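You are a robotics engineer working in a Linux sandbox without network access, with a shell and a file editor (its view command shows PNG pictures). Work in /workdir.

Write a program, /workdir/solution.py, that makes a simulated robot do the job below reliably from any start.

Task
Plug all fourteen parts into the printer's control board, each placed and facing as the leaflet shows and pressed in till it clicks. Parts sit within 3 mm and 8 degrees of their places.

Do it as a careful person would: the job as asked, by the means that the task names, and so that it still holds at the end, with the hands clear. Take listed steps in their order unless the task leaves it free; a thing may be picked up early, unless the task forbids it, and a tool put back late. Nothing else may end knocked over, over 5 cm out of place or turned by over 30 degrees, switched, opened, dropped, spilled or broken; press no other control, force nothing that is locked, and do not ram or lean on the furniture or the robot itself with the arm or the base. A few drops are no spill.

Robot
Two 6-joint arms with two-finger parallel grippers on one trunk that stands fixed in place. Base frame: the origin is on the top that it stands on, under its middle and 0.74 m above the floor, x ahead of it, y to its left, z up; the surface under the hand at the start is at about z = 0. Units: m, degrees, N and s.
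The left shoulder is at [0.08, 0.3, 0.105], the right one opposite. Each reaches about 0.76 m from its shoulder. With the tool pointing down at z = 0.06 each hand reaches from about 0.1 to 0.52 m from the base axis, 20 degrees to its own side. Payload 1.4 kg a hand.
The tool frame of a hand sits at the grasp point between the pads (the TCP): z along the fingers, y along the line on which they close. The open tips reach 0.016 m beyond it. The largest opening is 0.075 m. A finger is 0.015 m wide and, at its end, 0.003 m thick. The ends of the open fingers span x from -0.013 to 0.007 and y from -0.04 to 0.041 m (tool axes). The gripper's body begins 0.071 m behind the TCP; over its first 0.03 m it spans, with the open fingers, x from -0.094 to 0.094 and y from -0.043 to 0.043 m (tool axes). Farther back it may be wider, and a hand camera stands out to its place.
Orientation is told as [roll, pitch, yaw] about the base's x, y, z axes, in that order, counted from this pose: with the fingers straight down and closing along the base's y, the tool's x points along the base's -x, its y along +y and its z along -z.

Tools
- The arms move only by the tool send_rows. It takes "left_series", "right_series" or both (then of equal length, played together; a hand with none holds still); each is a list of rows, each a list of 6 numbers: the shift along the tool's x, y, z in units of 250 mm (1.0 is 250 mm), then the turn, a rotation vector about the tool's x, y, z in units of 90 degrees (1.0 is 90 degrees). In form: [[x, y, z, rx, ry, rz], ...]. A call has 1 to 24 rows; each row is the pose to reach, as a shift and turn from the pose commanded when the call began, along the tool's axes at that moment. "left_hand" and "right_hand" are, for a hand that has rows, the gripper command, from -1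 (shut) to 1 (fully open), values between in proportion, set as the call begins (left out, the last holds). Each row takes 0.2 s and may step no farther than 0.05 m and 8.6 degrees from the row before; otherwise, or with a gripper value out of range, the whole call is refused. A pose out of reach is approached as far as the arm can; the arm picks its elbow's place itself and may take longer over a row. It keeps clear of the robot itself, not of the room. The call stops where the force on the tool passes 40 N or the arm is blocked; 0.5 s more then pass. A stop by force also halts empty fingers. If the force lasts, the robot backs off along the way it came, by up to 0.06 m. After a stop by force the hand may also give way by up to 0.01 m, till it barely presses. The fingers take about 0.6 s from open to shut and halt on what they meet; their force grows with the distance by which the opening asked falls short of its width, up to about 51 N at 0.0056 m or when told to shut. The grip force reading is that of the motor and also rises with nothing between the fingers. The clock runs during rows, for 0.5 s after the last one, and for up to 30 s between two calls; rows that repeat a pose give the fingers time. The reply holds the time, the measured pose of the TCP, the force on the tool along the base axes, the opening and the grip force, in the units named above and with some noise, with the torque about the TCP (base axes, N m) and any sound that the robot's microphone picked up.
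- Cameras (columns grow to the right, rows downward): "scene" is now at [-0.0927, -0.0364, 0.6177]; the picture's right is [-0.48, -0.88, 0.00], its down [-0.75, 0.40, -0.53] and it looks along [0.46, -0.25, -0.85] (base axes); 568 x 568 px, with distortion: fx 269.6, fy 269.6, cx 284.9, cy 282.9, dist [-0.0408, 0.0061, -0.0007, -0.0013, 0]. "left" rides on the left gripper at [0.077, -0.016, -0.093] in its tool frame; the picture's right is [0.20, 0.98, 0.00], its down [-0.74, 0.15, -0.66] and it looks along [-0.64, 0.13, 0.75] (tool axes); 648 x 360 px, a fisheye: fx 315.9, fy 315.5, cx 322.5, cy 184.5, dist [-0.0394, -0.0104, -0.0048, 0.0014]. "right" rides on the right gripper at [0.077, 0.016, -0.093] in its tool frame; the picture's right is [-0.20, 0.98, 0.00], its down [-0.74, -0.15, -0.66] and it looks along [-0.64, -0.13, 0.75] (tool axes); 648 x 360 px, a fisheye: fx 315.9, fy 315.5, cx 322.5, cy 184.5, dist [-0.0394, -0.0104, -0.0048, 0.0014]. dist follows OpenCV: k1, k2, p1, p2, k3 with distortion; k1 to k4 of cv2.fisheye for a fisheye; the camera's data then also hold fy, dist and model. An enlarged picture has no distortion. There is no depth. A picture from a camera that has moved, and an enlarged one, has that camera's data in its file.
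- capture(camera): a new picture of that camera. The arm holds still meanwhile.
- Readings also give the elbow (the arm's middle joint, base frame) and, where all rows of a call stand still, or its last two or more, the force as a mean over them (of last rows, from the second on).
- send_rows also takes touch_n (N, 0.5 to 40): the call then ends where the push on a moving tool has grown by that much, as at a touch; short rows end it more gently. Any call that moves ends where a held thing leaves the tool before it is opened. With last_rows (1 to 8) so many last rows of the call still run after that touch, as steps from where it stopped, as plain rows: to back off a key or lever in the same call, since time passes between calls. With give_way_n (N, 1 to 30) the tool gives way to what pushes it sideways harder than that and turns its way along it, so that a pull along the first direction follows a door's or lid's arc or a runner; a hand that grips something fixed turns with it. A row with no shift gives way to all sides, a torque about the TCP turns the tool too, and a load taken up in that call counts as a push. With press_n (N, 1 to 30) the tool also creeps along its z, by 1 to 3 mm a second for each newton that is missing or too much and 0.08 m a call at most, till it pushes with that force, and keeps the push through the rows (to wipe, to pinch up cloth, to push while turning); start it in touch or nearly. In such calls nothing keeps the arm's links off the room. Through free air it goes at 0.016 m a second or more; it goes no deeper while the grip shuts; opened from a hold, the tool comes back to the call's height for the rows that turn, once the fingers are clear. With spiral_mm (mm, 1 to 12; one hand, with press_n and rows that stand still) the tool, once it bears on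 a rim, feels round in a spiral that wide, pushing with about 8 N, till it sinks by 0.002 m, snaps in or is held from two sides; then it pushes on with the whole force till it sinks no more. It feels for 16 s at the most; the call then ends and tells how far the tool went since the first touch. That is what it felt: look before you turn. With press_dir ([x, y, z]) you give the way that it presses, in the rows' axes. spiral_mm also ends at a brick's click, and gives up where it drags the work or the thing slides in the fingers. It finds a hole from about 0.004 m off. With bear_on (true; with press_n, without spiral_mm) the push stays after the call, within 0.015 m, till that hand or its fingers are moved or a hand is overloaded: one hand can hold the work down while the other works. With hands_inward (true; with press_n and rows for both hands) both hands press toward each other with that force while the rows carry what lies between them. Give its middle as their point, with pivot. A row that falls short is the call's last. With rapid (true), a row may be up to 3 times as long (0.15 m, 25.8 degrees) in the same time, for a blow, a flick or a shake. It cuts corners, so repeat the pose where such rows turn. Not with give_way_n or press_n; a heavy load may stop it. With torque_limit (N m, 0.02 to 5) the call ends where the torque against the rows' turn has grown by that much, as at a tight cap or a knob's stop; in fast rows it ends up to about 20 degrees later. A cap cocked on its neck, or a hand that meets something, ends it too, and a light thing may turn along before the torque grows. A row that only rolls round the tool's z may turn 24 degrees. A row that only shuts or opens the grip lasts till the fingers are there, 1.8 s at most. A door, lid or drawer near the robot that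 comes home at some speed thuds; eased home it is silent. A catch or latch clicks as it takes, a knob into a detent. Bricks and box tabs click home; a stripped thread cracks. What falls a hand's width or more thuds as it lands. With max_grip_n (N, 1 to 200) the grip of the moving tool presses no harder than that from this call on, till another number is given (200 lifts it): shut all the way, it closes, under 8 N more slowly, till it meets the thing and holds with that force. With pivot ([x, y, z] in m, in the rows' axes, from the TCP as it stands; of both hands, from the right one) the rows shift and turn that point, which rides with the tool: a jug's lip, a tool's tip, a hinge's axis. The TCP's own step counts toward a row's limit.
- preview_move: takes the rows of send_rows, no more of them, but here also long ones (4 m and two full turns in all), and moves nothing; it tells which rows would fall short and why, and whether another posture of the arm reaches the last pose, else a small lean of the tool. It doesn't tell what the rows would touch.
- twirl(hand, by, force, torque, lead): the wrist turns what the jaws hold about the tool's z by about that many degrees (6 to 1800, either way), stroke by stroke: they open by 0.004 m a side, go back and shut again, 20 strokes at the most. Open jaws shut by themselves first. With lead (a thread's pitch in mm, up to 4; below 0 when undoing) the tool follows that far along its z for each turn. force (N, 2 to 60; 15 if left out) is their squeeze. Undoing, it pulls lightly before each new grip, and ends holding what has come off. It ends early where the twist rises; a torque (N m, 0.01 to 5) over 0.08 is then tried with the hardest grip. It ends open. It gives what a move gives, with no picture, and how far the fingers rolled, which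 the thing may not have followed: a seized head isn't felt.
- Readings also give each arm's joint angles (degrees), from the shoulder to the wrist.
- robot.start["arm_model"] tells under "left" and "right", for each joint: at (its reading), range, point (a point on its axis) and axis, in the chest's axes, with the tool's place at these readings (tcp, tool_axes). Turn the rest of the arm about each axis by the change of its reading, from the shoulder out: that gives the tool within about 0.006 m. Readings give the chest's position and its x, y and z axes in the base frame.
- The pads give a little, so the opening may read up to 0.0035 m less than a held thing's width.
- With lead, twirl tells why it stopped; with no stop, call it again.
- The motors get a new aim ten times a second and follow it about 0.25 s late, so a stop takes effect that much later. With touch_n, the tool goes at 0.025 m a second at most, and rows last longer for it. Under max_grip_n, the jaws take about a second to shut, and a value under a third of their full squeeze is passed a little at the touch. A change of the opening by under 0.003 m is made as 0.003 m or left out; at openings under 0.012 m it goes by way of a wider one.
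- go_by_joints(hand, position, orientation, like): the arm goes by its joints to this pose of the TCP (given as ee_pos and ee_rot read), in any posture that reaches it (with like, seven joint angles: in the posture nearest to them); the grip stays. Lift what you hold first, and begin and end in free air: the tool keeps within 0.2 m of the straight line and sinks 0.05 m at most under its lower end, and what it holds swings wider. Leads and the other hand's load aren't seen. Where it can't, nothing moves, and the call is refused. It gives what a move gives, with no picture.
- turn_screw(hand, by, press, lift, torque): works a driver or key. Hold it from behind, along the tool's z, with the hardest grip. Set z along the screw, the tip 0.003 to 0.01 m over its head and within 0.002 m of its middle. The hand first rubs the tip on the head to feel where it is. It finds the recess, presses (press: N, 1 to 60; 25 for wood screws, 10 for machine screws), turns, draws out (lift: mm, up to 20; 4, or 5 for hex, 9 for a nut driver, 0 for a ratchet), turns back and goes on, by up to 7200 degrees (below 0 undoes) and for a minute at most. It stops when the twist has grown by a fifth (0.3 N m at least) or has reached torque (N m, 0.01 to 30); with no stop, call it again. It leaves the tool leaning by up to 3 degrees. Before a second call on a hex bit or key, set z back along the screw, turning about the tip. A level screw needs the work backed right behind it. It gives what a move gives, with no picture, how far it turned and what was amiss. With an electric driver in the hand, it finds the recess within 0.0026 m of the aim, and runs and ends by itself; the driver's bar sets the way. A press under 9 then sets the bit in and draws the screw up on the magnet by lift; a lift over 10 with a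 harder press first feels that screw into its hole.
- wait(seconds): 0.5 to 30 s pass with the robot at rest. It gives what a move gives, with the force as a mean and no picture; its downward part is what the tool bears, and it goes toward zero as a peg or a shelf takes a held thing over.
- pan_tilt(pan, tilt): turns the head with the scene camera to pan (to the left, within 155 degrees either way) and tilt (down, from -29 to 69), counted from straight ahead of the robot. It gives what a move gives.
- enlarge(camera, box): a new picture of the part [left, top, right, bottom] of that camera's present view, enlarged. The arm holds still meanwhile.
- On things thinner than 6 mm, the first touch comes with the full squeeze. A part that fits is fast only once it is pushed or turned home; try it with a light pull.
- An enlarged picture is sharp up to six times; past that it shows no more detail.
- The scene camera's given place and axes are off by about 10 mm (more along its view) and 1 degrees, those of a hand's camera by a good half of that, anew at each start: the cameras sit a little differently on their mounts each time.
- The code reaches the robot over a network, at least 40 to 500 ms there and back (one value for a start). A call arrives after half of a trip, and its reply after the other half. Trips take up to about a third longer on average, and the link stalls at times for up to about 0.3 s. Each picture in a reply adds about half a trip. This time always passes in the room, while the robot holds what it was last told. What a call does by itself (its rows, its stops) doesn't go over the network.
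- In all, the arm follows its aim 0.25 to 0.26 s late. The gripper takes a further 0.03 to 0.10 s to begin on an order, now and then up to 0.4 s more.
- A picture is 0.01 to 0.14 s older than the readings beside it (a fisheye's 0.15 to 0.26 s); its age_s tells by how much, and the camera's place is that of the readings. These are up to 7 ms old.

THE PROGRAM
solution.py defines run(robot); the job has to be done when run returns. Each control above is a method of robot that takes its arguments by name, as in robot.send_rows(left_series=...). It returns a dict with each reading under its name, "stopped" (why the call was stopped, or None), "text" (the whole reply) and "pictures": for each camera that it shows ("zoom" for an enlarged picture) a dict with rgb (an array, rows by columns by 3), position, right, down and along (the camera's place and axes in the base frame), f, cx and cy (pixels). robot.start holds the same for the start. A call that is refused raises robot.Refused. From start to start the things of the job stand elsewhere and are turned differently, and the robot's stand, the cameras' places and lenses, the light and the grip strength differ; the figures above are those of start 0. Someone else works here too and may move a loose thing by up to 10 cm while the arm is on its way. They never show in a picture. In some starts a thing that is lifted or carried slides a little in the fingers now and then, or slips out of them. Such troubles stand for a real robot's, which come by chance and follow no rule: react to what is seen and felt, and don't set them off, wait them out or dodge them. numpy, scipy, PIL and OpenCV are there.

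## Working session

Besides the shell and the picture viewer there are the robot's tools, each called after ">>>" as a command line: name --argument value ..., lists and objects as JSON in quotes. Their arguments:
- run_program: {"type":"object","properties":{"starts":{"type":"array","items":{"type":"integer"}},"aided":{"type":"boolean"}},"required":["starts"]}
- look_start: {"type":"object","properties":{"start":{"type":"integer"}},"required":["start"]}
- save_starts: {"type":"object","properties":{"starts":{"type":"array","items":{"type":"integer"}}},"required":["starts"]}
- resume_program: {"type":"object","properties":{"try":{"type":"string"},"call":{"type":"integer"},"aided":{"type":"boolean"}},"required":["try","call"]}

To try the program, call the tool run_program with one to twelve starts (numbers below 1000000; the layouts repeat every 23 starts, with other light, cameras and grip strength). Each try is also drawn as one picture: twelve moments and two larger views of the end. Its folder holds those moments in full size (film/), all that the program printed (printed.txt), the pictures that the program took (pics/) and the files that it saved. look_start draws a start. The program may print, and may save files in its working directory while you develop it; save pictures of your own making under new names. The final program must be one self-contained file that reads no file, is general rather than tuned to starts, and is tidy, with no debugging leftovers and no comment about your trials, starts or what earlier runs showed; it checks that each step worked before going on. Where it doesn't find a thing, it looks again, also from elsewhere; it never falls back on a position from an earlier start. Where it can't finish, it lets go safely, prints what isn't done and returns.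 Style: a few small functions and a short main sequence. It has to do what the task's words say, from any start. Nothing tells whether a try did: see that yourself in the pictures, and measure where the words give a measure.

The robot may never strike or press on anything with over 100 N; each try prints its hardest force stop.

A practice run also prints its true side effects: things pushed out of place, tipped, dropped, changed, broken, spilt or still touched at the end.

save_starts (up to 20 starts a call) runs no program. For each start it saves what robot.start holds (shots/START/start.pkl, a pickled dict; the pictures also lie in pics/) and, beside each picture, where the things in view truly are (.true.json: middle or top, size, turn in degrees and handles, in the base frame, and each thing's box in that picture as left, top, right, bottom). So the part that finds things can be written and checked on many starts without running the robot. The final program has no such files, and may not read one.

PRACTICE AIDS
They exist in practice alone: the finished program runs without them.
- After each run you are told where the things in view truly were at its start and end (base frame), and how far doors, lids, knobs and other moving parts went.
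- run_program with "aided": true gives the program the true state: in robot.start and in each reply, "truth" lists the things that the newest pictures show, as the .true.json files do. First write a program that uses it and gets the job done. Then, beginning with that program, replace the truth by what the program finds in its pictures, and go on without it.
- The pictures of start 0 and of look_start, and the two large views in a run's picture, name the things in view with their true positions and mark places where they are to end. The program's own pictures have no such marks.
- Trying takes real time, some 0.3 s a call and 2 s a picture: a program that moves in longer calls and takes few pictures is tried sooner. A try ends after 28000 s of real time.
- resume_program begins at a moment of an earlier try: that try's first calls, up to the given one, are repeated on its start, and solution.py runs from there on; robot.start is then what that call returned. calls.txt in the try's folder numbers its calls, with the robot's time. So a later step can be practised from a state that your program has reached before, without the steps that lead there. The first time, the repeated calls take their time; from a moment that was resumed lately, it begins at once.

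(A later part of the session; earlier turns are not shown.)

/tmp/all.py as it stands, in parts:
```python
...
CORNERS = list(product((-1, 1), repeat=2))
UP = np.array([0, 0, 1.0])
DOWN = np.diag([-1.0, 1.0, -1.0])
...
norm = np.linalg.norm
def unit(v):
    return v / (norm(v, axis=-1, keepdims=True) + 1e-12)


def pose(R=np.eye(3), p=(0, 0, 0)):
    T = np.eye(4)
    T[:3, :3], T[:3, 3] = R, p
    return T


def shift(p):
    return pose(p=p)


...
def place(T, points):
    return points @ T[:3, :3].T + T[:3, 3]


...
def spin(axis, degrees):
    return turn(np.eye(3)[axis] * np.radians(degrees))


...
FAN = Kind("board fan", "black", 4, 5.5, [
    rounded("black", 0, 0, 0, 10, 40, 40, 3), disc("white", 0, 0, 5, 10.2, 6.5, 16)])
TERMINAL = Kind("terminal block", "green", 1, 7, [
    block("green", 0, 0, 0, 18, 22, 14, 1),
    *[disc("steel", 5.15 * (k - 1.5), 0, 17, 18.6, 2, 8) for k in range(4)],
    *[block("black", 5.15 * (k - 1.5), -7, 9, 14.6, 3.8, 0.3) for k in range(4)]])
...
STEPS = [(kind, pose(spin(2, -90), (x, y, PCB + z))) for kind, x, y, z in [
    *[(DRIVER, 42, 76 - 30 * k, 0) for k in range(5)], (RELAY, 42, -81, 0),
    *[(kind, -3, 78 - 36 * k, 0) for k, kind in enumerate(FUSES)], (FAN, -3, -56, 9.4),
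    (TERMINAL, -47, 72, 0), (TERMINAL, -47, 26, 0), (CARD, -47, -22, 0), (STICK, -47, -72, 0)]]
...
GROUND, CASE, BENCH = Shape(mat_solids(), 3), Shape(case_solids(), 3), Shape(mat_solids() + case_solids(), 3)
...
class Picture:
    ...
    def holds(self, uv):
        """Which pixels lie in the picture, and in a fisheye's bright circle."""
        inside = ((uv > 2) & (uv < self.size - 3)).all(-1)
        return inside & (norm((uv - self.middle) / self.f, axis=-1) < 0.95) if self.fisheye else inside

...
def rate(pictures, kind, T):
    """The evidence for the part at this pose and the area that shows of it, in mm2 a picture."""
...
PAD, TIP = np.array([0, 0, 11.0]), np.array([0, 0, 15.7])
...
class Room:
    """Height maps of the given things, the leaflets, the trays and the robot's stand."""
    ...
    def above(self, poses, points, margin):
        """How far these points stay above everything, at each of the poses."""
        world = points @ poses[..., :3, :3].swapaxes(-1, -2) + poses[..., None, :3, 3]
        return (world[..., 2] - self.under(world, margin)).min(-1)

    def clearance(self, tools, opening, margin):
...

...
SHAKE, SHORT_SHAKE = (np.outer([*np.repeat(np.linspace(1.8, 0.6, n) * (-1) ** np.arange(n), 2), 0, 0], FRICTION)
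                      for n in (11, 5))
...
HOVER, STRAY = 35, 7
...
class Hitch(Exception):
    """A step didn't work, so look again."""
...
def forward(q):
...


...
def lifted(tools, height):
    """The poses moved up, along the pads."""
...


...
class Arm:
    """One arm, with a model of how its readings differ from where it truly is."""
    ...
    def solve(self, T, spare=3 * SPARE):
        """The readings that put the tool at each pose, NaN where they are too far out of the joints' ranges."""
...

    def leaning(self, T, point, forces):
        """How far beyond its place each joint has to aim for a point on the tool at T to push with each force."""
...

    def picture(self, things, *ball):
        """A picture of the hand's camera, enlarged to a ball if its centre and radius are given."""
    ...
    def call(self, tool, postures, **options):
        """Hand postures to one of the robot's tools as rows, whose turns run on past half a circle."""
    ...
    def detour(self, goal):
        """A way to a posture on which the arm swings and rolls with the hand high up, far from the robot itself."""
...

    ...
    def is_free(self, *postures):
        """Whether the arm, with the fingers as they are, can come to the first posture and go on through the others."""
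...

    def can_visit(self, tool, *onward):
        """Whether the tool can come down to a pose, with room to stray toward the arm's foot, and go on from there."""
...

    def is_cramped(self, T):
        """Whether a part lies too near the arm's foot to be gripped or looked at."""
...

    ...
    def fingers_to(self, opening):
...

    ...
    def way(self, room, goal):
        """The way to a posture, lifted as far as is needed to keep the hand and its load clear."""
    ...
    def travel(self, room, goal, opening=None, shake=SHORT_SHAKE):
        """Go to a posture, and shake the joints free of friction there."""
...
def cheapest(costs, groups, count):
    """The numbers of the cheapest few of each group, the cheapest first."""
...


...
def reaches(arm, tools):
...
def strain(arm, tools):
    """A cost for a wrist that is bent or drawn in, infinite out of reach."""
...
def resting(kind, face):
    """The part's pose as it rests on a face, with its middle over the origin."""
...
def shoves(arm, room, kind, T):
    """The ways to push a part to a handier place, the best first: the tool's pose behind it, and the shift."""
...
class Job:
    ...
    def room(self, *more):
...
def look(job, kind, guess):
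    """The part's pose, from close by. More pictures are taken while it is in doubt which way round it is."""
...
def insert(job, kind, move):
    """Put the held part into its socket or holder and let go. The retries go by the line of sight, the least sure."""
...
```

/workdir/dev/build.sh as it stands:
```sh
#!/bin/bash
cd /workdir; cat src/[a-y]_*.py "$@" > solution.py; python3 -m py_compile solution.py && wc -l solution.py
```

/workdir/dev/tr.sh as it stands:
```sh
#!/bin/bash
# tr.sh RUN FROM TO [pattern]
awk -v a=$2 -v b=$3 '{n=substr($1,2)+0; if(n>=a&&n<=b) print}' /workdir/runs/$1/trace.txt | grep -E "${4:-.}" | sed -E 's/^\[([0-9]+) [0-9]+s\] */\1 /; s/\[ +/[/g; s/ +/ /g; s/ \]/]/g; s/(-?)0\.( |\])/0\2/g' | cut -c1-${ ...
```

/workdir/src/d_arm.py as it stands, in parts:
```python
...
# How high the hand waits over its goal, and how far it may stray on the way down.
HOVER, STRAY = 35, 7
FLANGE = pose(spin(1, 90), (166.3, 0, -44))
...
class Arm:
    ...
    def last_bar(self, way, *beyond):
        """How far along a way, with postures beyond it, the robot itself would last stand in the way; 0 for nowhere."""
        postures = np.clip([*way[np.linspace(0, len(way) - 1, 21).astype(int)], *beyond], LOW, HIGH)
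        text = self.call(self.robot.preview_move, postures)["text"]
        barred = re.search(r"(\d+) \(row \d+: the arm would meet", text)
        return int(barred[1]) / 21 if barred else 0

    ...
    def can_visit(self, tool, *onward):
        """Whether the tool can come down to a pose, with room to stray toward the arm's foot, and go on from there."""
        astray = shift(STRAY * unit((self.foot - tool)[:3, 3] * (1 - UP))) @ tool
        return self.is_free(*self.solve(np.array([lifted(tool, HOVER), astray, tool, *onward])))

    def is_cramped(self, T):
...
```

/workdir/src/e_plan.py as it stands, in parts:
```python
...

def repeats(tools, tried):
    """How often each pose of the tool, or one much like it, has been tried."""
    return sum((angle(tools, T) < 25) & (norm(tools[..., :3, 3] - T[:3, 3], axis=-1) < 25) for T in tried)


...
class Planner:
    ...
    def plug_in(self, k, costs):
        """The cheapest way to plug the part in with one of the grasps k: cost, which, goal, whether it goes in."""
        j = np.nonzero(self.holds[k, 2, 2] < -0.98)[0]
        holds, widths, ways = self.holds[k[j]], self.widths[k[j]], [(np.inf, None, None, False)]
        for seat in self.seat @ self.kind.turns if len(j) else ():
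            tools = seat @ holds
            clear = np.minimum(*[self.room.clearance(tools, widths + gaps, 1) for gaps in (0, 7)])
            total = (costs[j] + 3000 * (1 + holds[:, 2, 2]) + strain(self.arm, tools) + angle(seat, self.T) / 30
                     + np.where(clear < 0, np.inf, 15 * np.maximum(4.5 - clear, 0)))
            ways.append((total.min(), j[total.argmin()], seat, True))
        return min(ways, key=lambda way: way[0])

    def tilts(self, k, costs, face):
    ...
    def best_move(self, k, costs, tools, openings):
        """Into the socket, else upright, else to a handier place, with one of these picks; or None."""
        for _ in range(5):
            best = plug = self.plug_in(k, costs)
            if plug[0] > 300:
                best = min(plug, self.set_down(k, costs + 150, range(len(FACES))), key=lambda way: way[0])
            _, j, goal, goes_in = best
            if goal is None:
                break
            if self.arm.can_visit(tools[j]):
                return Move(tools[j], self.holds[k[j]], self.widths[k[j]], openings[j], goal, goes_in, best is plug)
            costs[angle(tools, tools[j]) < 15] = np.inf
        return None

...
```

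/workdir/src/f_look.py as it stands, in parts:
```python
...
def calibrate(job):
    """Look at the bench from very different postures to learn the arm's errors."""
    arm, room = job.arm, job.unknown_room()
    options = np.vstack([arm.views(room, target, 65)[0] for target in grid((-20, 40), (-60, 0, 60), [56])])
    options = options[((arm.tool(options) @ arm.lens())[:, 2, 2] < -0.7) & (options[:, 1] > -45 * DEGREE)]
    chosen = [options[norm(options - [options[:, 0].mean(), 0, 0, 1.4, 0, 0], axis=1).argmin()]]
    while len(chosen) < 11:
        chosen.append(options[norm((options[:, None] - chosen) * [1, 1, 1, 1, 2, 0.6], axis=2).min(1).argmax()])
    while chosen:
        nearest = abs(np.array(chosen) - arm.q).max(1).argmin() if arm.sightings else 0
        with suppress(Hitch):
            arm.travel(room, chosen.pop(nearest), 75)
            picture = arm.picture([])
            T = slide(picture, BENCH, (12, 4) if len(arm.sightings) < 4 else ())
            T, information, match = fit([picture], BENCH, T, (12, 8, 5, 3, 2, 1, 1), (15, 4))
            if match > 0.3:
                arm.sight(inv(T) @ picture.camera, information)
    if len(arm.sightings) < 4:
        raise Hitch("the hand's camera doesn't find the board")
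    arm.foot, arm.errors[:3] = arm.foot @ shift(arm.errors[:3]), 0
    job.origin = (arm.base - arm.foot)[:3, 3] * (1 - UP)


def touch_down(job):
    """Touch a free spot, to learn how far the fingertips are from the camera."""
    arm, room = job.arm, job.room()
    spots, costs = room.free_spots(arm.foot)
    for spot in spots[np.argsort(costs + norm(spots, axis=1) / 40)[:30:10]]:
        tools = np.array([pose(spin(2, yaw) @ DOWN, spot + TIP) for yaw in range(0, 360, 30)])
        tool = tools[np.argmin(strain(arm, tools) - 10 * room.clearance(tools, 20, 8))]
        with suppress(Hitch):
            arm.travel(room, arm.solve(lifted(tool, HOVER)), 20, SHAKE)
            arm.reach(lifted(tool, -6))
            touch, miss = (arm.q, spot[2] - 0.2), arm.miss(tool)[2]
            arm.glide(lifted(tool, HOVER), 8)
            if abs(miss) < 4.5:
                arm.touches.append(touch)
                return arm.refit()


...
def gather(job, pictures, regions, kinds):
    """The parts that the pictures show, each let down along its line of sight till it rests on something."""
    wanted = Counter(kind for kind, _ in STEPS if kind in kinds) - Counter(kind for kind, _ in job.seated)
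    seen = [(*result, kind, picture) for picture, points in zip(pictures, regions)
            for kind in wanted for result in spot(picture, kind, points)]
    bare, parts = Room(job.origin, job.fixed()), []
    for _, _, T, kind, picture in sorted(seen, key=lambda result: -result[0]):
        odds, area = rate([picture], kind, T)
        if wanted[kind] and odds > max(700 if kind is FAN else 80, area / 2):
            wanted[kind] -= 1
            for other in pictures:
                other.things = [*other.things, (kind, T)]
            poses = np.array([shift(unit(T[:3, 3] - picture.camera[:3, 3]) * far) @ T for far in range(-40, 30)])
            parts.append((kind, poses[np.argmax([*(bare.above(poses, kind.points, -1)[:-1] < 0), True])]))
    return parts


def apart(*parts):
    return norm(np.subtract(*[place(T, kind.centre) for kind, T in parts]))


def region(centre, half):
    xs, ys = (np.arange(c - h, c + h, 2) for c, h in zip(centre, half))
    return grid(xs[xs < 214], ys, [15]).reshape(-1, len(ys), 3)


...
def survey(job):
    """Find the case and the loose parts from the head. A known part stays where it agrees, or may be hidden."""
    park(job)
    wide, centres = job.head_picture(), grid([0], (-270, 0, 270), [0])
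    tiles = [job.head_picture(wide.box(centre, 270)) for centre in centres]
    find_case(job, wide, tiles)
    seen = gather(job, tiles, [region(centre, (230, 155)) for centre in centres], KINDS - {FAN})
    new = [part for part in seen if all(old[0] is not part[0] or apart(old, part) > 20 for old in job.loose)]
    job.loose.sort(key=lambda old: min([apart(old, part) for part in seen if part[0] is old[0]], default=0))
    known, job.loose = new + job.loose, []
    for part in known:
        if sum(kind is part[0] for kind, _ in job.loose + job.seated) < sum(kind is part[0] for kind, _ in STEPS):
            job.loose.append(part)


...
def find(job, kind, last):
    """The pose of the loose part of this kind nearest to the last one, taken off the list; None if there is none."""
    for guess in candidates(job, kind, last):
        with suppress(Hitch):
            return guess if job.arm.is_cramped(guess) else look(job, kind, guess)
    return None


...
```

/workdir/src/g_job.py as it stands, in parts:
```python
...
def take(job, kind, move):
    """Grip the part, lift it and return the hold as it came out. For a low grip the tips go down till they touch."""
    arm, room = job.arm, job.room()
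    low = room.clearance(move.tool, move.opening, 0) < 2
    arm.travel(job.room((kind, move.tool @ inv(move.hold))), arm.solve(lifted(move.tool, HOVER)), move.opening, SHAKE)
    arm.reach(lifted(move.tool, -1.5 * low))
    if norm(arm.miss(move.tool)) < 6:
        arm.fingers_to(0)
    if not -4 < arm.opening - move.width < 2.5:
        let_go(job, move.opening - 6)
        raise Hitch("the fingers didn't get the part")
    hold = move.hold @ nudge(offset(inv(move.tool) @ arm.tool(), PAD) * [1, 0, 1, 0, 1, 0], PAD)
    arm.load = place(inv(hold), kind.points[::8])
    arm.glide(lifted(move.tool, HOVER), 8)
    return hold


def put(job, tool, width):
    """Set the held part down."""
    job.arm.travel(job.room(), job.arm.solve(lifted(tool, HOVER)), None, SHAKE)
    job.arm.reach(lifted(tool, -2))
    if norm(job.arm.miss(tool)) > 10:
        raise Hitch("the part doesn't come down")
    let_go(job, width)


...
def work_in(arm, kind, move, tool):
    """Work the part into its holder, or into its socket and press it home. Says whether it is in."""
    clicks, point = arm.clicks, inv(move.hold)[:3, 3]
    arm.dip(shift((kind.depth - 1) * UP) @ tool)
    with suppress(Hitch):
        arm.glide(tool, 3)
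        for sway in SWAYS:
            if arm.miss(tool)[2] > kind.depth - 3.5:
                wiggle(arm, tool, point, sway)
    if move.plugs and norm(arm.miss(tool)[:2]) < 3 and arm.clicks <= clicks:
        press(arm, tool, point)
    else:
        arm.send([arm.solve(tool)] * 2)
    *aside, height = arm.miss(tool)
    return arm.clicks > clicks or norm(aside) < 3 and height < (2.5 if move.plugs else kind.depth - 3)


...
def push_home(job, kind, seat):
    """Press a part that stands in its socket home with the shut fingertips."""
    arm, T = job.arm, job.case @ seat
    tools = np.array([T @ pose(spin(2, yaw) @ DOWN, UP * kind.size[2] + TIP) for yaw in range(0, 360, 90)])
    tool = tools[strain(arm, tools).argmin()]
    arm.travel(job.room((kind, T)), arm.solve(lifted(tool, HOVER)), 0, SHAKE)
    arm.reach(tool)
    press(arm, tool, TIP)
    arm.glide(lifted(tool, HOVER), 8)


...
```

View /tmp/a.png

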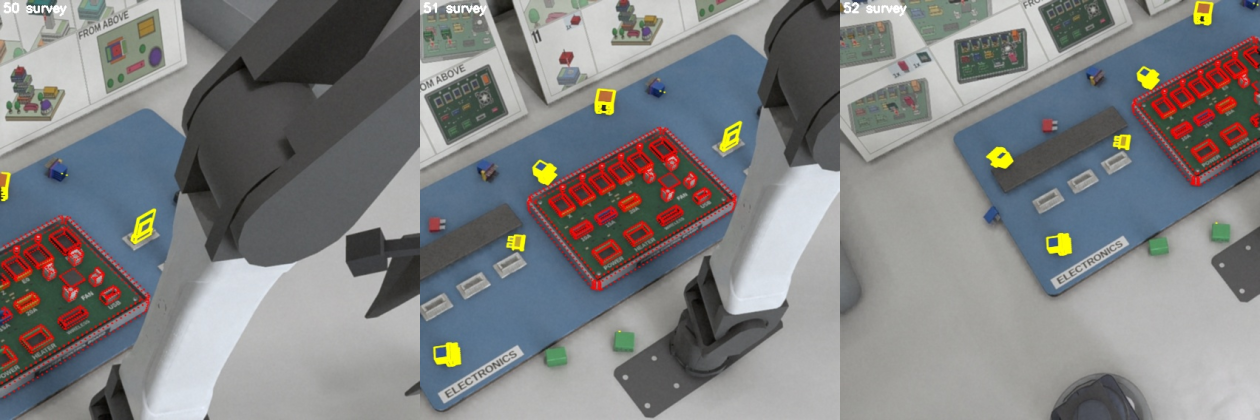

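```bash
cd /workdir; cat > /tmp/e.py <<'EOF'
import sys; sys.path.insert(0,'/workdir/dev'); from sub import *
sub(F, '''        odds, area = rate([picture], kind, T)
        if wanted[kind] and odds > max(700 if kind is FAN else 80, area / 2):
            wanted[kind] -= 1
            for other in pictures:
                other.things = [*other.things, (kind, T)]
            poses = np.array([shift(unit(T[:3, 3] - picture.camera[:3, 3]) * far) @ T for far in range(-40, 30)])
            parts.append((kind, poses[np.argmax([*(bare.above(poses, kind.points, -1)[:-1] < 0), True])]))
    return parts


def apart(*parts):
    return norm(np.subtract(*[place(T, kind.centre) for kind, T in parts]))
''', '''        odds, area = rate([picture], kind, T)
        poses = np.array([shift(unit(T[:3, 3] - picture.camera[:3, 3]) * far) @ T for far in range(-40, 30)])
        part = kind, poses[np.argmax([*(bare.above(poses, kind.points, -1)[:-1] < 0), True])]
        if wanted[kind] and odds > max(700 if kind is FAN else 80, area / 2) and not any(same(part, p) for p in parts):
            wanted[kind] -= 1
            parts.append(part)
            for other in pictures:
                other.things = [*other.things, (kind, T)]
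    return parts


def apart(*parts):
    return norm(np.subtract(*[place(T, kind.centre) for kind, T in parts]))


def same(part, other, within=11):
    return part[0] is other[0] and apart(part, other) < within
''')
sub(F, "if all(old[0] is not part[0] or apart(old, part) > 20 for old in job.loose)]", "if not any(same(part, old, 20) for old in job.loose)]")
sub(F, '''            return guess if job.arm.is_cramped(guess) else look(job, kind, guess)
''', '''            T = guess if job.arm.is_cramped(guess) else look(job, kind, guess)
            job.loose = [part for part in job.loose if not same(part, (kind, T))]
            return T
''')
sub(G, "(2.5 if move.plugs else kind.depth - 3)", "(2.5 if move.plugs else kind.depth - 2.2)")
EOF
python3 /tmp/e.py; W=170 dev/tr.sh 032_start6 1350 1710 "look|plan|HITCH|shove|hand|board|dip|wiggle|press|gather" | cut -c1-150
```

```text
1350 shows board fan True [1523. 383. 1120 325.]
1357 gather 2s firm[-37,-182] term[-124,210] term[-114,-10] wire[5,-163]
1364 shove terminal block [-112.5 -10.1 11.7] by [0 -140 0] q [-7. -9. 51. 70 5. -71.]
1373 shoved, miss [1.3 0.6 -0.2]
1382 HITCH the part isn't there
1382 look terminal block odds -1199 per -3.3 at [-108.1 -163. 22.5] moved [4.4 -12.9 10.8] up [-0.76, 0.33, 0.56] turned 143 rested [0 0 0]
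1389 gather 2s firm[-40,-172] term[-124,210] wire[5,-163]
1398 HITCH the part isn't there
1398 look terminal block odds -1210 per -3.3 at [-102.7 -159.5 16.] moved [9.8 -9.4 4.3] up [-0.8, 0.57, 0.2] turned 143 rested [0 0 0]
1418 look terminal block odds 1068 per 2.2 at [-124.2 210.6 7.1] moved [-0.1 0 -6.6] up [0.0, 1.0, 0.0] turned 166 rested [-0.6 0.3 -0.2] lead 64 in 4
1424 plan 4s right LAY x lean 5 5 pad [0 -1.1 9.2] width 22.0 open 36.0 to [-38.4 253.4 15.1] q [80 -10 50 55. -7. -76.]
1446 look terminal block odds 1182 per 2.4 at [-48.4 262.7 14.9] moved [-3.4 2.7 -0.2] up [-0.13, 0.99, -0.08] turned 9 rested [0 0 0] lead 107 in 2
1449 plan 1s right UP x lean 40 45 pad [0 4.1 8.6] width 22.0 open 36.0 to [-25.7 240.2 9.] q [81. 28. 20 67. -37. -45.]
1472 look terminal block odds 981 per 2.1 at [-25.2 238.3 17.3] moved [-1.2 -1.5 -0.9] up [0.0, 0.0, 1.0] turned 10 rested [1.5 0.4 -2.4] lead 382 in 
1474 plan 1s right PLUG x lean 0 0 pad [0 -0.1 16.3] width 22.0 open 36.0 to [-45.9 71.8 23.5] q [55. -1. 36. 58. -3. -113.]
1485 in hand [-1. -0.2 -1.5 -0.4 2.5 -0.4] odds 705 per 1.5
1485 board [0.2 0.5 -0.3 0 -0.1 -0.1] 0.49 0.49 case [1.2 0.2 -0.2]
1490 dip miss [-0.4 0 -2.]
1495 press held z [2.5 1.9 1.5 0.7 0.8] xy [-0.3 0.1] [0 0] F 16 open 20.8 clicks 1 None
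1508 gather 1s firm[-40,-172] wire[5,-163]
1512 gather 1s term[-131,-50]
1531 look terminal block odds 1113 per 2.3 at [-133.8 -52.1 7.1] moved [-2.7 -1.7 -5.9] up [-0.0, 1.0, 0.0] turned 146 rested [0.3 0 0.5] lead 161 in 
1565 plan NONE
1574 shove terminal block [-133.8 -52.1 7.1] by [-36.2 -135.2 0] q [-7. -23. 61. 63. -11. -55.]
1582 shoved, miss [-0.5 -0.3 0.3]
1595 look terminal block odds 1099 per 2.2 at [-167.6 -180.5 10.9] moved [2.5 6.8 3.8] up [0.05, 0.99, -0.09] turned 6 rested [0 0 0] lead 125 in 3
1598 plan 2s right UP x lean 40 45 pad [0 5.7 9.7] width 22.0 open 36.0 to [-145.7 -219.8 1.] q [-104. 31. 19. 77. 22. 27.]
1622 look terminal block odds 828 per 1.8 at [-140.8 -221.8 9.3] moved [3.3 -1.5 -0.9] up [-0.0, -0.0, 1.0] turned 11 rested [1.2 -0.4 -2.6] lead 311 
1624 plan 1s right PLUG x lean 0 0 pad [0 -0.1 16.3] width 22.0 open 36.0 to [-45.9 25.8 23.5] q [-83. 1. 37. 56. -3. 113.]
1635 in hand [-0.8 -0.3 -1.5 -1. 2.1 -0.2] odds 677 per 1.5
1635 board [0.1 0.5 -0.1 -0.1 -0.1 0.2] 0.44 0.44 case [1.3 0.4 0.1]
1641 dip miss [4.9 3.9 6.8]
1643 wiggle 2.5 [4.8 3.9 12.7] -> [9.4 4.8 10] turn [0.8 -2.6 -0.1]
1644 wiggle 3.5 [9.4 4.8 10] -> [12.4 11.3 8.2] turn [2.9 -3.3 0.2]
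1645 wiggle 4.5 [12.4 11.3 8.2] -> [15.3 25.1 8.7] turn [6.5 -4.1 1.4]
1649 in hand [-1. -0.4 -1.2 -1. 2.5 -0.1] odds 565 per 1.2
1649 board [0.6 0.4 -0.3 0.1 -0.2 -0.1] 0.43 0.43 case [1.9 0.8 0]
1655 dip miss [1.6 5.2 0.6]
1657 wiggle 2.5 [1.7 5.2 6.6] -> [2.1 5.5 6.5] turn [1.4 2.1 -0.6]
1658 wiggle 3.5 [2.1 5.5 6.5] -> [2.9 6.1 6.3] turn [1.7 1.9 0.1]
1659 wiggle 4.5 [2.9 6.1 6.3] -> [3.5 7.9 5.9] turn [2.5 1.7 1.5]
1663 in hand [-1.1 -0.4 -1.2 -0.9 2.4 -0.1] odds 570 per 1.2
1663 board [-0.7 -0.2 -0.1 0 -0.1 -0.1] 0.43 0.43 case [1.2 0.6 -0.1]
1669 dip miss [2.1 4.5 0.5]
1671 wiggle 2.5 [2.1 4.5 6.5] -> [2.1 4.5 6.5] turn [1. 1.5 0]
1672 wiggle 3.5 [2.1 4.5 6.5] -> [2.3 5. 6.1] turn [1.2 1.4 0.1]
1673 wiggle 4.5 [2.3 5. 6.1] -> [3. 6.4 6.3] turn [1.6 1.3 0.4]
1676 HITCH the part doesn't go in
1691 gather 1s firm[-40,-173] wire[5,-163]
1699 look terminal block odds 793 per 1.9 at [-140.5 -220.2 13.5] moved [0.2 1.5 4.2] up [0.01, 0.01, 1.0] turned 1 rested [0 0 0] lead 321 in 2
1701 plan 1s right PLUG y lean 0 0 pad [0 -0.1 16.3] width 14.2 open 28.3 to [-45.9 25.9 23.5] q [-79. 12. 23. 58. -3. 27.]
```

```bash
cd /workdir; cat > /tmp/e.py <<'EOF'
import sys; sys.path.insert(0,'/workdir/dev'); from sub import *
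sub(E, "            if self.arm.can_visit(tools[j]):\n", "            if self.arm.can_visit(tools[j]) and self.arm.can_visit(goal @ self.holds[k[j]]):\n")
EOF
python3 /tmp/e.py; cat > dev/x11.py <<'EOF'
def run(robot):
    global STRAY
    o = np.array([258., -350, 0]); arm = Arm(robot, 'right', o); room = Room(o, [(GROUND, np.eye(4)), (CASE, np.eye(4))])
    arm.travel(room, np.radians([-115, 0, 8, 80, 0, 0]), 38, SHAKE)
    for dx, dy in ((0, 0), (-6, 0), (0, 200)):
        for n in (8, 9, 10, 11, 12, 13):
            kind, seat = STEPS[n]; s = ''
            for yaw in (0, 90, 180, 270):
                tool = shift((dx, dy, 0)) @ pose(spin(2, yaw) @ DOWN, seat[:3, 3] + UP * (kind.size[2] - 2) + PAD); s += f' {yaw}:'
                if not reaches(arm, tool): s += 'J   '; continue
                for STRAY in (0, 7, 14, 25): s += '.x'[not arm.can_visit(tool)]
            print(dx, dy, kind.name[:8], s)
EOF
dev/build.sh dev/x11.py
```

```text
1664 solution.py
```

>>> run_program --starts '[6]'

```text
start 6: the program ran to its end; ended at 102 s after 195 calls; force stops 0; side effects: none; picture: runs/034_start6/film.png
truly, at the start (base frame, m): stepper driver middle [0.338, -0.094, 0.022], turned -71.0 degrees; stepper driver middle [0.248, -0.007, 0.008], turned -23.0 degrees; stepper driver middle [0.4, -0.286, 0.016], turned -155.0 degrees; stepper driver middle [0.325, -0.13, 0.022], turned 80.0 degrees; stepper driver middle [0.362, -0.408, 0.016], turned -120.0 degrees; red blade fuse middle [0.408, -0.176, 0.011], turned 156.0 degrees; blue blade fuse middle [0.395, -0.105, 0.011], turned 93.0 degrees; yellow blade fuse middle [0.403, -0.342, 0.011], turned -120.0 degrees; terminal block middle [0.134, -0.14, 0.007], turned -116.0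 degrees; heater relay middle [0.361, -0.538, 0.016], turned -118.0 degrees; wireless card middle [0.268, -0.52, 0.027], turned -90.0 degrees; firmware stick middle [0.213, -0.52, 0.031], turned -90.0 degrees; board fan middle [0.268, -0.605, 0.02], turned -90.0 degrees; drop off tray middle [0.458, 0.27, 0.03], turned -90.0 degrees; electronics board middle [0.298, -0.35, 0.01], turned -90.0 degrees; control board case middle [0.258, -0.35, 0.023], turned -90.0 degrees
truly, at the end (base frame, m): stepper driver middle [0.338, -0.094, 0.022], turned -71.0 degrees; stepper driver middle [0.248, -0.007, 0.008], turned -23.0 degrees; stepper driver middle [0.4, -0.286, 0.016], turned -155.0 degrees; stepper driver middle [0.325, -0.13, 0.022], turned 80.0 degrees; stepper driver middle [0.362, -0.408, 0.016], turned -120.0 degrees; red blade fuse middle [0.408, -0.176, 0.011], turned 156.0 degrees; blue blade fuse middle [0.395, -0.105, 0.011], turned 93.0 degrees; yellow blade fuse middle [0.403, -0.342, 0.011], turned -120.0 degrees; terminal block middle [0.146, -0.361, 0.011], turned -21.0 degrees; terminal block middle [0.134, -0.14, 0.007], turned -116.0 degrees; heater relay middle [0.361, -0.538, 0.016], turned -118.0 degrees; wireless card middle [0.268, -0.52, 0.027], turned -90.0 degrees; firmware stick middle [0.213, -0.52, 0.031], turned -90.0 degrees; board fan middle [0.268, -0.605, 0.02], turned -90.0 degrees; drop off tray middle [0.458, 0.27, 0.03], turned -90.0 degrees; control board case middle [0.258, -0.35, 0.023], turned -90.0 degrees
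0 0 yellow f  0:.... 90:.... 180:J    270:....
0 0 board fa  0:.... 90:.... 180:J    270:....
0 0 terminal  0:...x 90:.... 180:J    270:....
0 0 terminal  0:xxxx 90:.... 180:J    270:....
0 0 wireless  0:.... 90:.... 180:J    270:....
0 0 firmware  0:.... 90:J    180:J    270:....
-6 0 yellow f  0:.... 90:.... 180:J    270:....
-6 0 board fa  0:.... 90:.... 180:J    270:....
-6 0 terminal  0:...x 90:.... 180:J    270:....
-6 0 terminal  0:xxxx 90:.... 180:J    270:....
-6 0 wireless  0:.... 90:.... 180:J    270:....
-6 0 firmware  0:.... 90:J    180:J    270:....
0 200 yellow f  0:.... 90:.... 180:J    270:J   
0 200 board fa  0:.... 90:.... 180:J    270:....
0 200 terminal  0:.... 90:.... 180:J    270:J   
0 200 terminal  0:.... 90:.... 180:J    270:J   
0 200 wireless  0:.... 90:.... 180:J    270:J   
0 200 firmware  0:.... 90:.... 180:J    270:....
```

```bash
cd /workdir; W=150 dev/tr.sh 032_start18 1478 1600 "plan|HITCH|hand|board|dip|wiggle|press"; cd dev; python3 v1.py 032_start18 1490 1540 2 560 hand
```

```text
1479 plan 1s right PLUG x lean 0 0 pad [0 2.9 16.3] width 22.0 open 36.0 to [-45.7 26.6 23.5] q [62. 0 36. 57. 2. -106.]
1490 in hand [-1.7 -0.2 -1.6 -0.1 2.6 -0.6] odds 755 per 1.6
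1490 board [-0.3 -0.3 0 -0.1 -0.1 -0.1] 0.40 0.40 case [1. 0.3 0]
1496 dip miss [-0.6 0.6 -2.8]
1504 press held z [3.1 3. 2.9 2.9 2.8 2.7 2.6 22.5] xy [-0.7 0.5] [-0.6 0.3] F 3 open 20.7 clicks 0 None
1507 in hand [-1.7 -0.1 -1.6 -0.2 2.5 -0.7] odds 704 per 1.5
1507 board [0.2 -0.5 -0.2 -0.2 -0.1 -0.1] 0.40 0.40 case [1.3 -0.4 0]
1513 dip miss [0.3 0.8 -0.3]
1515 wiggle 2.5 [0.2 0.7 5.6] -> [1. 1.2 2.3] turn [0.4 1. 0]
1522 press held z [2.3 2. 2. 2. 1.9 1.9 1.9 19.9] xy [1. 1.2] [0.9 1.3] F 6 open 20.7 clicks 0 None
1525 in hand [-1.8 -0.2 -1.5 -0.3 2.2 -0.8] odds 716 per 1.5
1525 board [-0.2 0.6 -0.1 -0.1 -0.1 0.1] 0.40 0.41 case [1.2 0.3 0]
1530 dip miss [0.5 -0.5 1.2]
1532 wiggle 2.5 [0.5 -0.7 7.1] -> [0.9 0.5 7.] turn [0.1 -0.1 0.2]
1533 wiggle 3.5 [0.9 0.5 7.] -> [1.1 1. 7.] turn [0.2 -0.1 0.5]
1534 wiggle 4.5 [1.1 1. 7.] -> [2. 4.3 6.9] turn [1.1 -0.5 1.7]
1537 HITCH the part doesn't go in
1565 plan 1s right PLUG y lean 0 0 pad [-3. -0.1 16.3] width 14.2 open 28.2 to [-46.3 26.2 23.5] q [55. 11. 24. 58. 2. -23.]
1576 in hand [0 -0.3 -1.4 0.1 -0.2 -0.1] odds 378 per 1.0
1576 board [0.8 0.7 0 0.1 0 0.3] 0.44 0.44 case [1.6 1. 0.1]
1582 dip miss [-1.4 0.5 -3.4]
1588 press held z [2.4 1. 0.8 0.5 -1. 0.2] xy [-0.8 0.3] [-1.9 -0.6] F 21 open 12.9 clicks 1 None
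3
```

View /tmp/a.png

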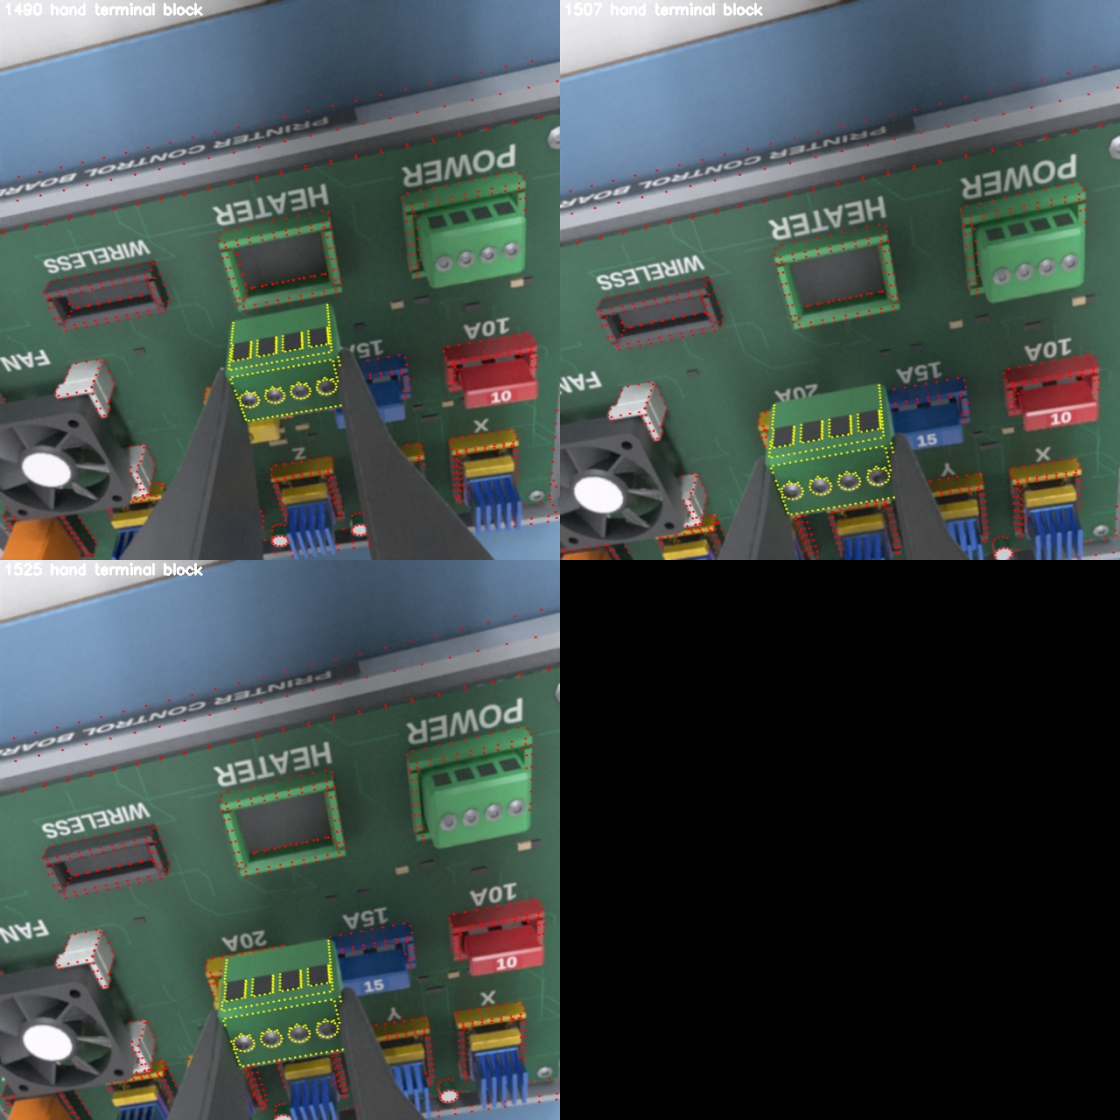

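```bash
cd /workdir; cat > dev/x11.py <<'EOF'
def run(robot):
    o = np.array([258., -350, 0]); arm = Arm(robot, 'right', o); room = Room(o, [(GROUND, np.eye(4)), (CASE, np.eye(4))])
    arm.travel(room, np.radians([-115, 0, 8, 80, 0, 0]), 38, SHAKE)
    for dx, dy, op in ((0, 0, 22), (-8, -8, 22), (0, 200, 22), (0, 0, 0)):
        arm.fingers_to(op)
        for n in (6, 7, 8, 9, 10, 11, 12, 13):
            kind, seat = STEPS[n]; s = ''
            for yaw in (0, 90, 270):
                tool = shift((dx, dy, 0)) @ pose(spin(2, yaw) @ DOWN, seat[:3, 3] + UP * (kind.size[2] - 2) + PAD); s += f' {yaw}:'
                if not reaches(arm, tool): s += 'J  '; continue
                q = arm.solve(tool)
                for F in (0, 18, 32):
                    deep = q + arm.leaning(tool, TIP, -UP * F)
                    text = arm.call(robot.preview_move, np.array([*arm.detour(arm.solve(lifted(tool, HOVER)))[::-3][::-1][-21:], q, deep]))['text']
                    s += '.' if 'every row' in text else 'x' if 'would meet' in text else 'j'
            if set(s) & set('xj'): print(dx, dy, op, n, kind.name[:8], s)
    print(np.degrees(deep - q).round(1), forward(deep)[:3, 3] - forward(q)[:3, 3])
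EOF
dev/build.sh dev/x11.py
```

```text
1669 solution.py
```

>>> run_program --starts '[6]'

```text
start 6: the program ran to its end; ended at 138 s after 265 calls; force stops 0; side effects: none; picture: runs/035_start6/film.png
truly, at the start (base frame, m): stepper driver middle [0.338, -0.094, 0.022], turned -71.0 degrees; stepper driver middle [0.248, -0.007, 0.008], turned -23.0 degrees; stepper driver middle [0.4, -0.286, 0.016], turned -155.0 degrees; stepper driver middle [0.325, -0.13, 0.022], turned 80.0 degrees; stepper driver middle [0.362, -0.408, 0.016], turned -120.0 degrees; red blade fuse middle [0.408, -0.176, 0.011], turned 156.0 degrees; blue blade fuse middle [0.395, -0.105, 0.011], turned 93.0 degrees; yellow blade fuse middle [0.403, -0.342, 0.011], turned -120.0 degrees; terminal block middle [0.134, -0.14, 0.007], turned -116.0 degrees; heater relay middle [0.361, -0.538, 0.016], turned -118.0 degrees; wireless card middle [0.268, -0.52, 0.027], turned -90.0 degrees; firmware stick middle [0.213, -0.52, 0.031], turned -90.0 degrees; board fan middle [0.268, -0.605, 0.02], turned -90.0 degrees; drop off tray middle [0.458, 0.27, 0.03], turned -90.0 degrees; electronics board middle [0.298, -0.35, 0.01], turned -90.0 degrees; control board case middle [0.258, -0.35, 0.023], turned -90.0 degrees
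truly, at the end (base frame, m): stepper driver middle [0.338, -0.094, 0.022], turned -71.0 degrees; stepper driver middle [0.248, -0.007, 0.008], turned -23.0 degrees; stepper driver middle [0.4, -0.286, 0.016], turned -155.0 degrees; stepper driver middle [0.325, -0.13, 0.022], turned 80.0 degrees; stepper driver middle [0.362, -0.408, 0.016], turned -120.0 degrees; red blade fuse middle [0.408, -0.176, 0.011], turned 156.0 degrees; blue blade fuse middle [0.395, -0.105, 0.011], turned 93.0 degrees; yellow blade fuse middle [0.403, -0.342, 0.011], turned -120.0 degrees; terminal block middle [0.146, -0.361, 0.011], turned -21.0 degrees; terminal block middle [0.134, -0.14, 0.007], turned -116.0 degrees; heater relay middle [0.361, -0.538, 0.016], turned -118.0 degrees; wireless card middle [0.268, -0.52, 0.027], turned -90.0 degrees; firmware stick middle [0.213, -0.52, 0.031], turned -90.0 degrees; board fan middle [0.268, -0.605, 0.02], turned -90.0 degrees; drop off tray middle [0.458, 0.27, 0.03], turned -90.0 degrees; control board case middle [0.258, -0.35, 0.023], turned -90.0 degrees
0 0 22 11 terminal  0:xxx 90:... 270:...
-8 -8 22 10 terminal  0:xxx 90:... 270:...
-8 -8 22 11 terminal  0:xxx 90:J   270:...
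0 0 0 11 terminal  0:xxx 90:... 270:...
[ 0.   3.9  4.9 -6.  -5.4  0. ] [-15.05148966  -7.03068657 -35.22351609]
```

```bash
cd /workdir; cat > /tmp/e.py <<'EOF'
import sys; sys.path.insert(0,'/workdir/dev'); from sub import *
sub(D, '''        """Whether the tool can come down to a pose, with room to stray toward the arm's foot, and go on from there."""
        astray = shift(STRAY * unit((self.foot - tool)[:3, 3] * (1 - UP))) @ tool
        return self.is_free(*self.solve(np.array([lifted(tool, HOVER), astray, tool, *onward])))
''', '''        """Whether the tool can come down to a pose, with room to stray, and go on from there."""
        astray = [shift((STRAY * a, STRAY * b, 0)) @ tool for a, b in CORNERS]
        return self.is_free(*self.solve(np.array([lifted(tool, HOVER), *astray, *onward])))
''')
sub(D, "HOVER, STRAY = 35, 7", "HOVER, STRAY = 35, 5")
sub(D, "len(way) - 1, 21).astype", "len(way) - 1, 19).astype")
sub(D, "int(barred[1]) / 21 if", "int(barred[1]) / 19 if")
sub(E, '''def repeats(tools, tried):''', '''def handiest(arm, tools, costs=0, count=12):
    """The numbers of the poses that the tool can visit, the cheapest and least straining first."""
    costs = costs + strain(arm, tools)
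    return (k for k in np.argsort(costs)[:count] if np.isfinite(costs[k]) and arm.can_visit(tools[k]))


def repeats(tools, tried):''')
EOF
python3 /tmp/e.py; cat > dev/x11.py <<'EOF'
def run(robot):
    o = np.array([258., -350, 0]); arm = Arm(robot, 'right', o); room = Room(o, [(GROUND, np.eye(4)), (CASE, np.eye(4))]); out = []
    arm.travel(room, np.radians([-115, 0, 8, 80, 0, 0]), 8, SHAKE)
    for at, yaw in (((112, -248), 86), ((144, -253), 18), ((113, -232), -128), ((105, -255), 30), ((120, -300), 30), ((146, -361), -21), ((110, -350), 0), ((110, -200), 0)):
        T = pose(spin(2, yaw), np.r_[at, 0] - o) @ resting(TERMINAL, 2); ways = shoves(arm, room, TERMINAL, T)
        print(at, len(ways), ''.join('.x'[not arm.can_visit(tool, way @ tool)] for tool, way in ways[:90]))
EOF
dev/build.sh dev/x11.py
```

```text
1664 solution.py
```

>>> run_program --starts '[1]'

```text
start 1: the program ran to its end; ended at 52 s after 693 calls; force stops 0; side effects: none; picture: runs/036_start1/film.png
truly, at the start (base frame, m): stepper driver middle [0.288, -0.04, 0.016], turned 102.0 degrees; stepper driver middle [0.3, -0.095, 0.018], turned -168.0 degrees; stepper driver middle [0.237, -0.153, 0.016], turned 165.0 degrees; stepper driver middle [0.241, -0.482, 0.016], turned 24.0 degrees; stepper driver middle [0.271, -0.156, 0.02], turned 99.0 degrees; red blade fuse middle [0.43, -0.168, 0.011], turned -112.0 degrees; blue blade fuse middle [0.374, -0.085, 0.011], turned -145.0 degrees; yellow blade fuse middle [0.404, -0.324, 0.011], turned 43.0 degrees; terminal block middle [0.112, -0.248, 0.007], turned 86.0 degrees; terminal block middle [0.211, -0.074, 0.015], turned -122.0 degrees; heater relay middle [0.279, -0.559, 0.016], turned -125.0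 degrees; wireless card middle [0.268, -0.52, 0.027], turned -90.0 degrees; firmware stick middle [0.213, -0.52, 0.031], turned -90.0 degrees; board fan middle [0.268, -0.605, 0.02], turned -90.0 degrees; drop off tray middle [0.458, 0.27, 0.03], turned -90.0 degrees; electronics board middle [0.298, -0.35, 0.01], turned -90.0 degrees
truly, at the end (base frame, m): stepper driver middle [0.288, -0.04, 0.016], turned 102.0 degrees; stepper driver middle [0.3, -0.095, 0.018], turned -168.0 degrees; stepper driver middle [0.237, -0.153, 0.016], turned 165.0 degrees; stepper driver middle [0.241, -0.482, 0.016], turned 24.0 degrees; stepper driver middle [0.271, -0.156, 0.02], turned 99.0 degrees; red blade fuse middle [0.43, -0.168, 0.011], turned -112.0 degrees; blue blade fuse middle [0.374, -0.085, 0.011], turned -145.0 degrees; yellow blade fuse middle [0.404, -0.324, 0.011], turned 43.0 degrees; terminal block middle [0.112, -0.248, 0.007], turned 86.0 degrees; terminal block middle [0.211, -0.074, 0.015], turned -122.0 degrees; heater relay middle [0.279, -0.559, 0.016], turned -125.0 degrees; wireless card middle [0.268, -0.52, 0.027], turned -90.0 degrees; firmware stick middle [0.213, -0.52, 0.031], turned -90.0 degrees; board fan middle [0.268, -0.605, 0.02], turned -90.0 degrees; drop off tray middle [0.458, 0.27, 0.03], turned -90.0 degrees; control board case middle [0.258, -0.35, 0.023], turned -90.0 degrees
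(112, -248) 264 .....x....x...xx..xx..xx..x.xx.xxxxxxxxxxxxxxxxxx..xx..xxxxx..xx..xxxxxx.xxx...xxxxxxxxxxx
(144, -253) 124 ..x.....x.x.....x....x.......x..x.....x....x.......x...x......xx..........................
(113, -232) 495 ....xxxxxxxxxxxxxxxx.....xx.x....xxxxx.x...xx..x.xxxxxxxxxxxxxxxxxxxxxxxxxxxxx.xxxxxx..x.x
(105, -255) 168 .xx.x.x.x.xxxx.xxxxxxxxxxxxxxxxxx.xxxx.xx.xxxxxxxxxxxxxxxxxxxxxxxxxxxxxxxxxxxxxxxxxxxxxxxx
(120, -300) 114 .xx...x...xxx..x..x..xxxxxx.x.xx...x.x.xx..xx..x.....xx.xxxxxxxx.x...x....xx.xx...xx....xx
(146, -361) 60 .........................................x...x..............
(110, -350) 184 ...x.x..xxx.xxx.xxxxxxxxxxxxxxxx..xxx.xxx.xxxxxxxxxxxxxxxxxxxxxxxxxxxxxxxxx.xxxxxxxxxxxxxx
(110, -200) 730 xxxxxxx....xxxxxxxxxxxxxxxxxxxxxx.xx..........xxxx..x...xxxxxxxx.xxxxxxx.xx....xxxxx.x...x
```

```bash
cd /workdir; cat > /tmp/e.py <<'EOF'
import sys; sys.path.insert(0,'/workdir/dev'); from sub import *
sub(E, '''def handiest(arm, tools, costs=0, count=12):
    """The numbers of the poses that the tool can visit, the cheapest and least straining first."""
    costs = costs + strain(arm, tools)
    return (k for k in np.argsort(costs)[:count] if np.isfinite(costs[k]) and arm.can_visit(tools[k]))
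''', '''def handiest(arm, tools, costs=0):
    """The cheapest and least straining of the poses that the tool can visit."""
    costs = costs + strain(arm, tools)
    for k in np.argsort(costs):
        if np.isfinite(costs[k]) and arm.can_visit(tools[k]):
            return tools[k]
    raise Hitch("out of reach")
''')
sub(E, "            if self.arm.can_visit(tools[j]) and self.arm.can_visit(goal @ self.holds[k[j]]):\n", "            if self.arm.can_visit(tools[j]):\n")
sub(E, "self.widths[k[j]], [(np.inf, None, None, False)]\n", "self.widths[k[j]], []\n")
sub(E, '''            ways.append((total.min(), j[total.argmin()], seat, True))
        return min(ways, key=lambda way: way[0])
''', '''            ways += [(total[i], i, seat) for i in cheapest(total, self.slopes[k[j]] // 72, 1) if total[i] < np.inf]
        for cost, i, seat in sorted(ways, key=lambda way: way[0]):
            if self.arm.can_visit(seat @ holds[i]):
                return cost, j[i], seat, True
        return np.inf, None, None, False
''')
sub(G, "    tool = tools[strain(arm, tools).argmin()]\n", "    arm.fingers_to(0)\n    tool = handiest(arm, tools)\n")
sub(G, "arm.solve(lifted(tool, HOVER)), 0, SHAKE)", "arm.solve(lifted(tool, HOVER)), None, SHAKE)")
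sub(F, '''        tool = tools[np.argmin(strain(arm, tools) - 10 * room.clearance(tools, 20, 8))]
        with suppress(Hitch):
''', '''        with suppress(Hitch):
            tool = handiest(arm, tools, -10 * room.clearance(tools, 20, 8))
''')
EOF
python3 /tmp/e.py; W=150 dev/tr.sh 032_start1 875 1010 "shove|look|plan|press|HITCH|dip|wiggle" | head -20; W=150 dev/tr.sh 032_start15 840 900 "look|plan|HITCH|hand|fingers" | head; W=150 dev/tr.sh 032_start15 1215 1240 "look|plan|HITCH|hand|fingers"
```

```text
888 shove terminal block [-146.3 154.7 11.5] by [23.3 86.9 0] q [48. 7. 45. 72. 21. -65.]
897 shoved, miss [1. 1.6 0.9]
907 look terminal block odds 1046 per 2.1 at [-131.6 237.2 7.1] moved [-8.6 -4.4 -4.4] up [0.0, 1.0, -0.0] turned 30 rested [0 0 -0.3] lead 110 in 2
913 plan 3s right LAY x lean 5 5 pad [0 -1.1 9.2] width 22.0 open 36.0 to [-16. 197.6 15.1] q [60 -2. 42. 51. 5. 45.]
937 look terminal block odds 1171 per 2.4 at [-28.5 198.6 15.1] moved [-3.5 -1.4 0] up [-0.0, 1.0, 0.0] turned 1 rested [0 0 -0.1] lead 98 in 2
940 plan 1s right UP x lean 40 45 pad [0 0.7 9.9] width 22.0 open 36.0 to [-25.4 219.9 8.5] q [85. -1. 57. 41. -38. -78.]
966 look terminal block odds 943 per 2.0 at [-24.1 220.6 17.3] moved [0.4 0.5 -0.5] up [0.0, -0.0, 1.0] turned 5 rested [0.8 0.4 -1.9] lead 328 in 2
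968 plan 0s right PLUG y lean 0 0 pad [0 -0.1 16.3] width 14.2 open 28.2 to [-46.2 71.9 23.5] q [36. -8. 42. 54. 1. 109.]
982 dip miss [0.9 0.2 -2.9]
987 press held z [1.9 0.3 -0.1 -1. -0.1] xy [0.7 0.4] [-0.1 2.] F 14 open 12.9 clicks 1 None
1005 look terminal block odds 1212 per 2.4 at [-47.3 276.9 15.1] moved [0.2 1.6 -7.2] up [-0.0, 1.0, 0.0] turned 168 rested [0.2 0.6 -1.] lead 120 in 
847 fingers 33 -> 32.8 miss [0.4 -0.7 4.3] shift [-0.1 0.2 0.1] F [-1.4, 0.7, -0.4]
857 look blue fuse odds 366 per 1.9 at [9.7 269.6 26.5] moved [-6.3 -0.4 7.2] up [-0.0, 0.0, 1.0] turned 10 rested [-1.3 -0.1 2.8] lead 447 in 2
858 fingers 38 -> 38.0 miss [-0.1 0.3 1.5] shift [1.2 0.1 0.3] F [-0.6, -0.3, -1.3]
859 plan 0s right PLUG y lean 0 0 pad [3. 0 16.4] width 5.4 open 19.4 to [-3.3 42. 23.5] q [52. 16. 15. 58. 0 -36.]
865 fingers 0 -> 0.0 miss [-0.2 0.4 -0.1] shift [0.1 -0.1 1.6] F [-0.3, -0.2, 0.6]
866 fingers 27 -> 27.0 miss [-0.2 0.4 -0.1] shift [0.3 -0.3 0] F [-0.3, 0.1, 0.8]
867 HITCH the fingers didn't get the part
884 look blue fuse odds 247 per 1.8 at [8.4 274.1 23.7] moved [-1.3 4.5 -2.7] up [-0.45, 0.36, 0.82] turned 37 rested [0 0 0] lead 302 in 2
885 fingers 38 -> 37.7 miss [0 -0.4 -2.1] shift [0.5 -0.3 0.1] F [0.1, 0.7, 0.4]
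886 plan 0s right PLUG y lean 35 0 pad [3. 0 16.4] width 5.4 open 19.4 to [-2. 41.8 23.5] q [50 -16. 54. 15. 7. -47.]
1224 look terminal block odds 696 per 2.0 at [-116.9 200.6 13.5] moved [2.8 8.6 -0.5] up [-0.85, 0.31, -0.41] turned 109 rested [0.1 -0.1 0] lead 101 
1225 fingers 38 -> 38.0 miss [-0.3 -0.3 0.5] shift [0.1 -0.2 -0.2] F [0.5, 0.7, 0.2]
1230 plan 3s right LAY z lean 24 20 pad [0.9 -0.4 9.3] width 18.6 open 32.6 to [-40.3 288. 19.] q [77. 7. 36. 70 1. -88.]
1237 fingers 0 -> 22.6 miss [0.1 -1. 1.6] shift [0.4 1.9 3.5] F [-0.5, 1.5, 5.1]
1238 fingers 41 -> 40.3 miss [0.1 -1. 1.6] shift [-0.1 0.2 0.5] F [0.4, 0.1, 0.3]
1239 HITCH the fingers didn't get the part
```

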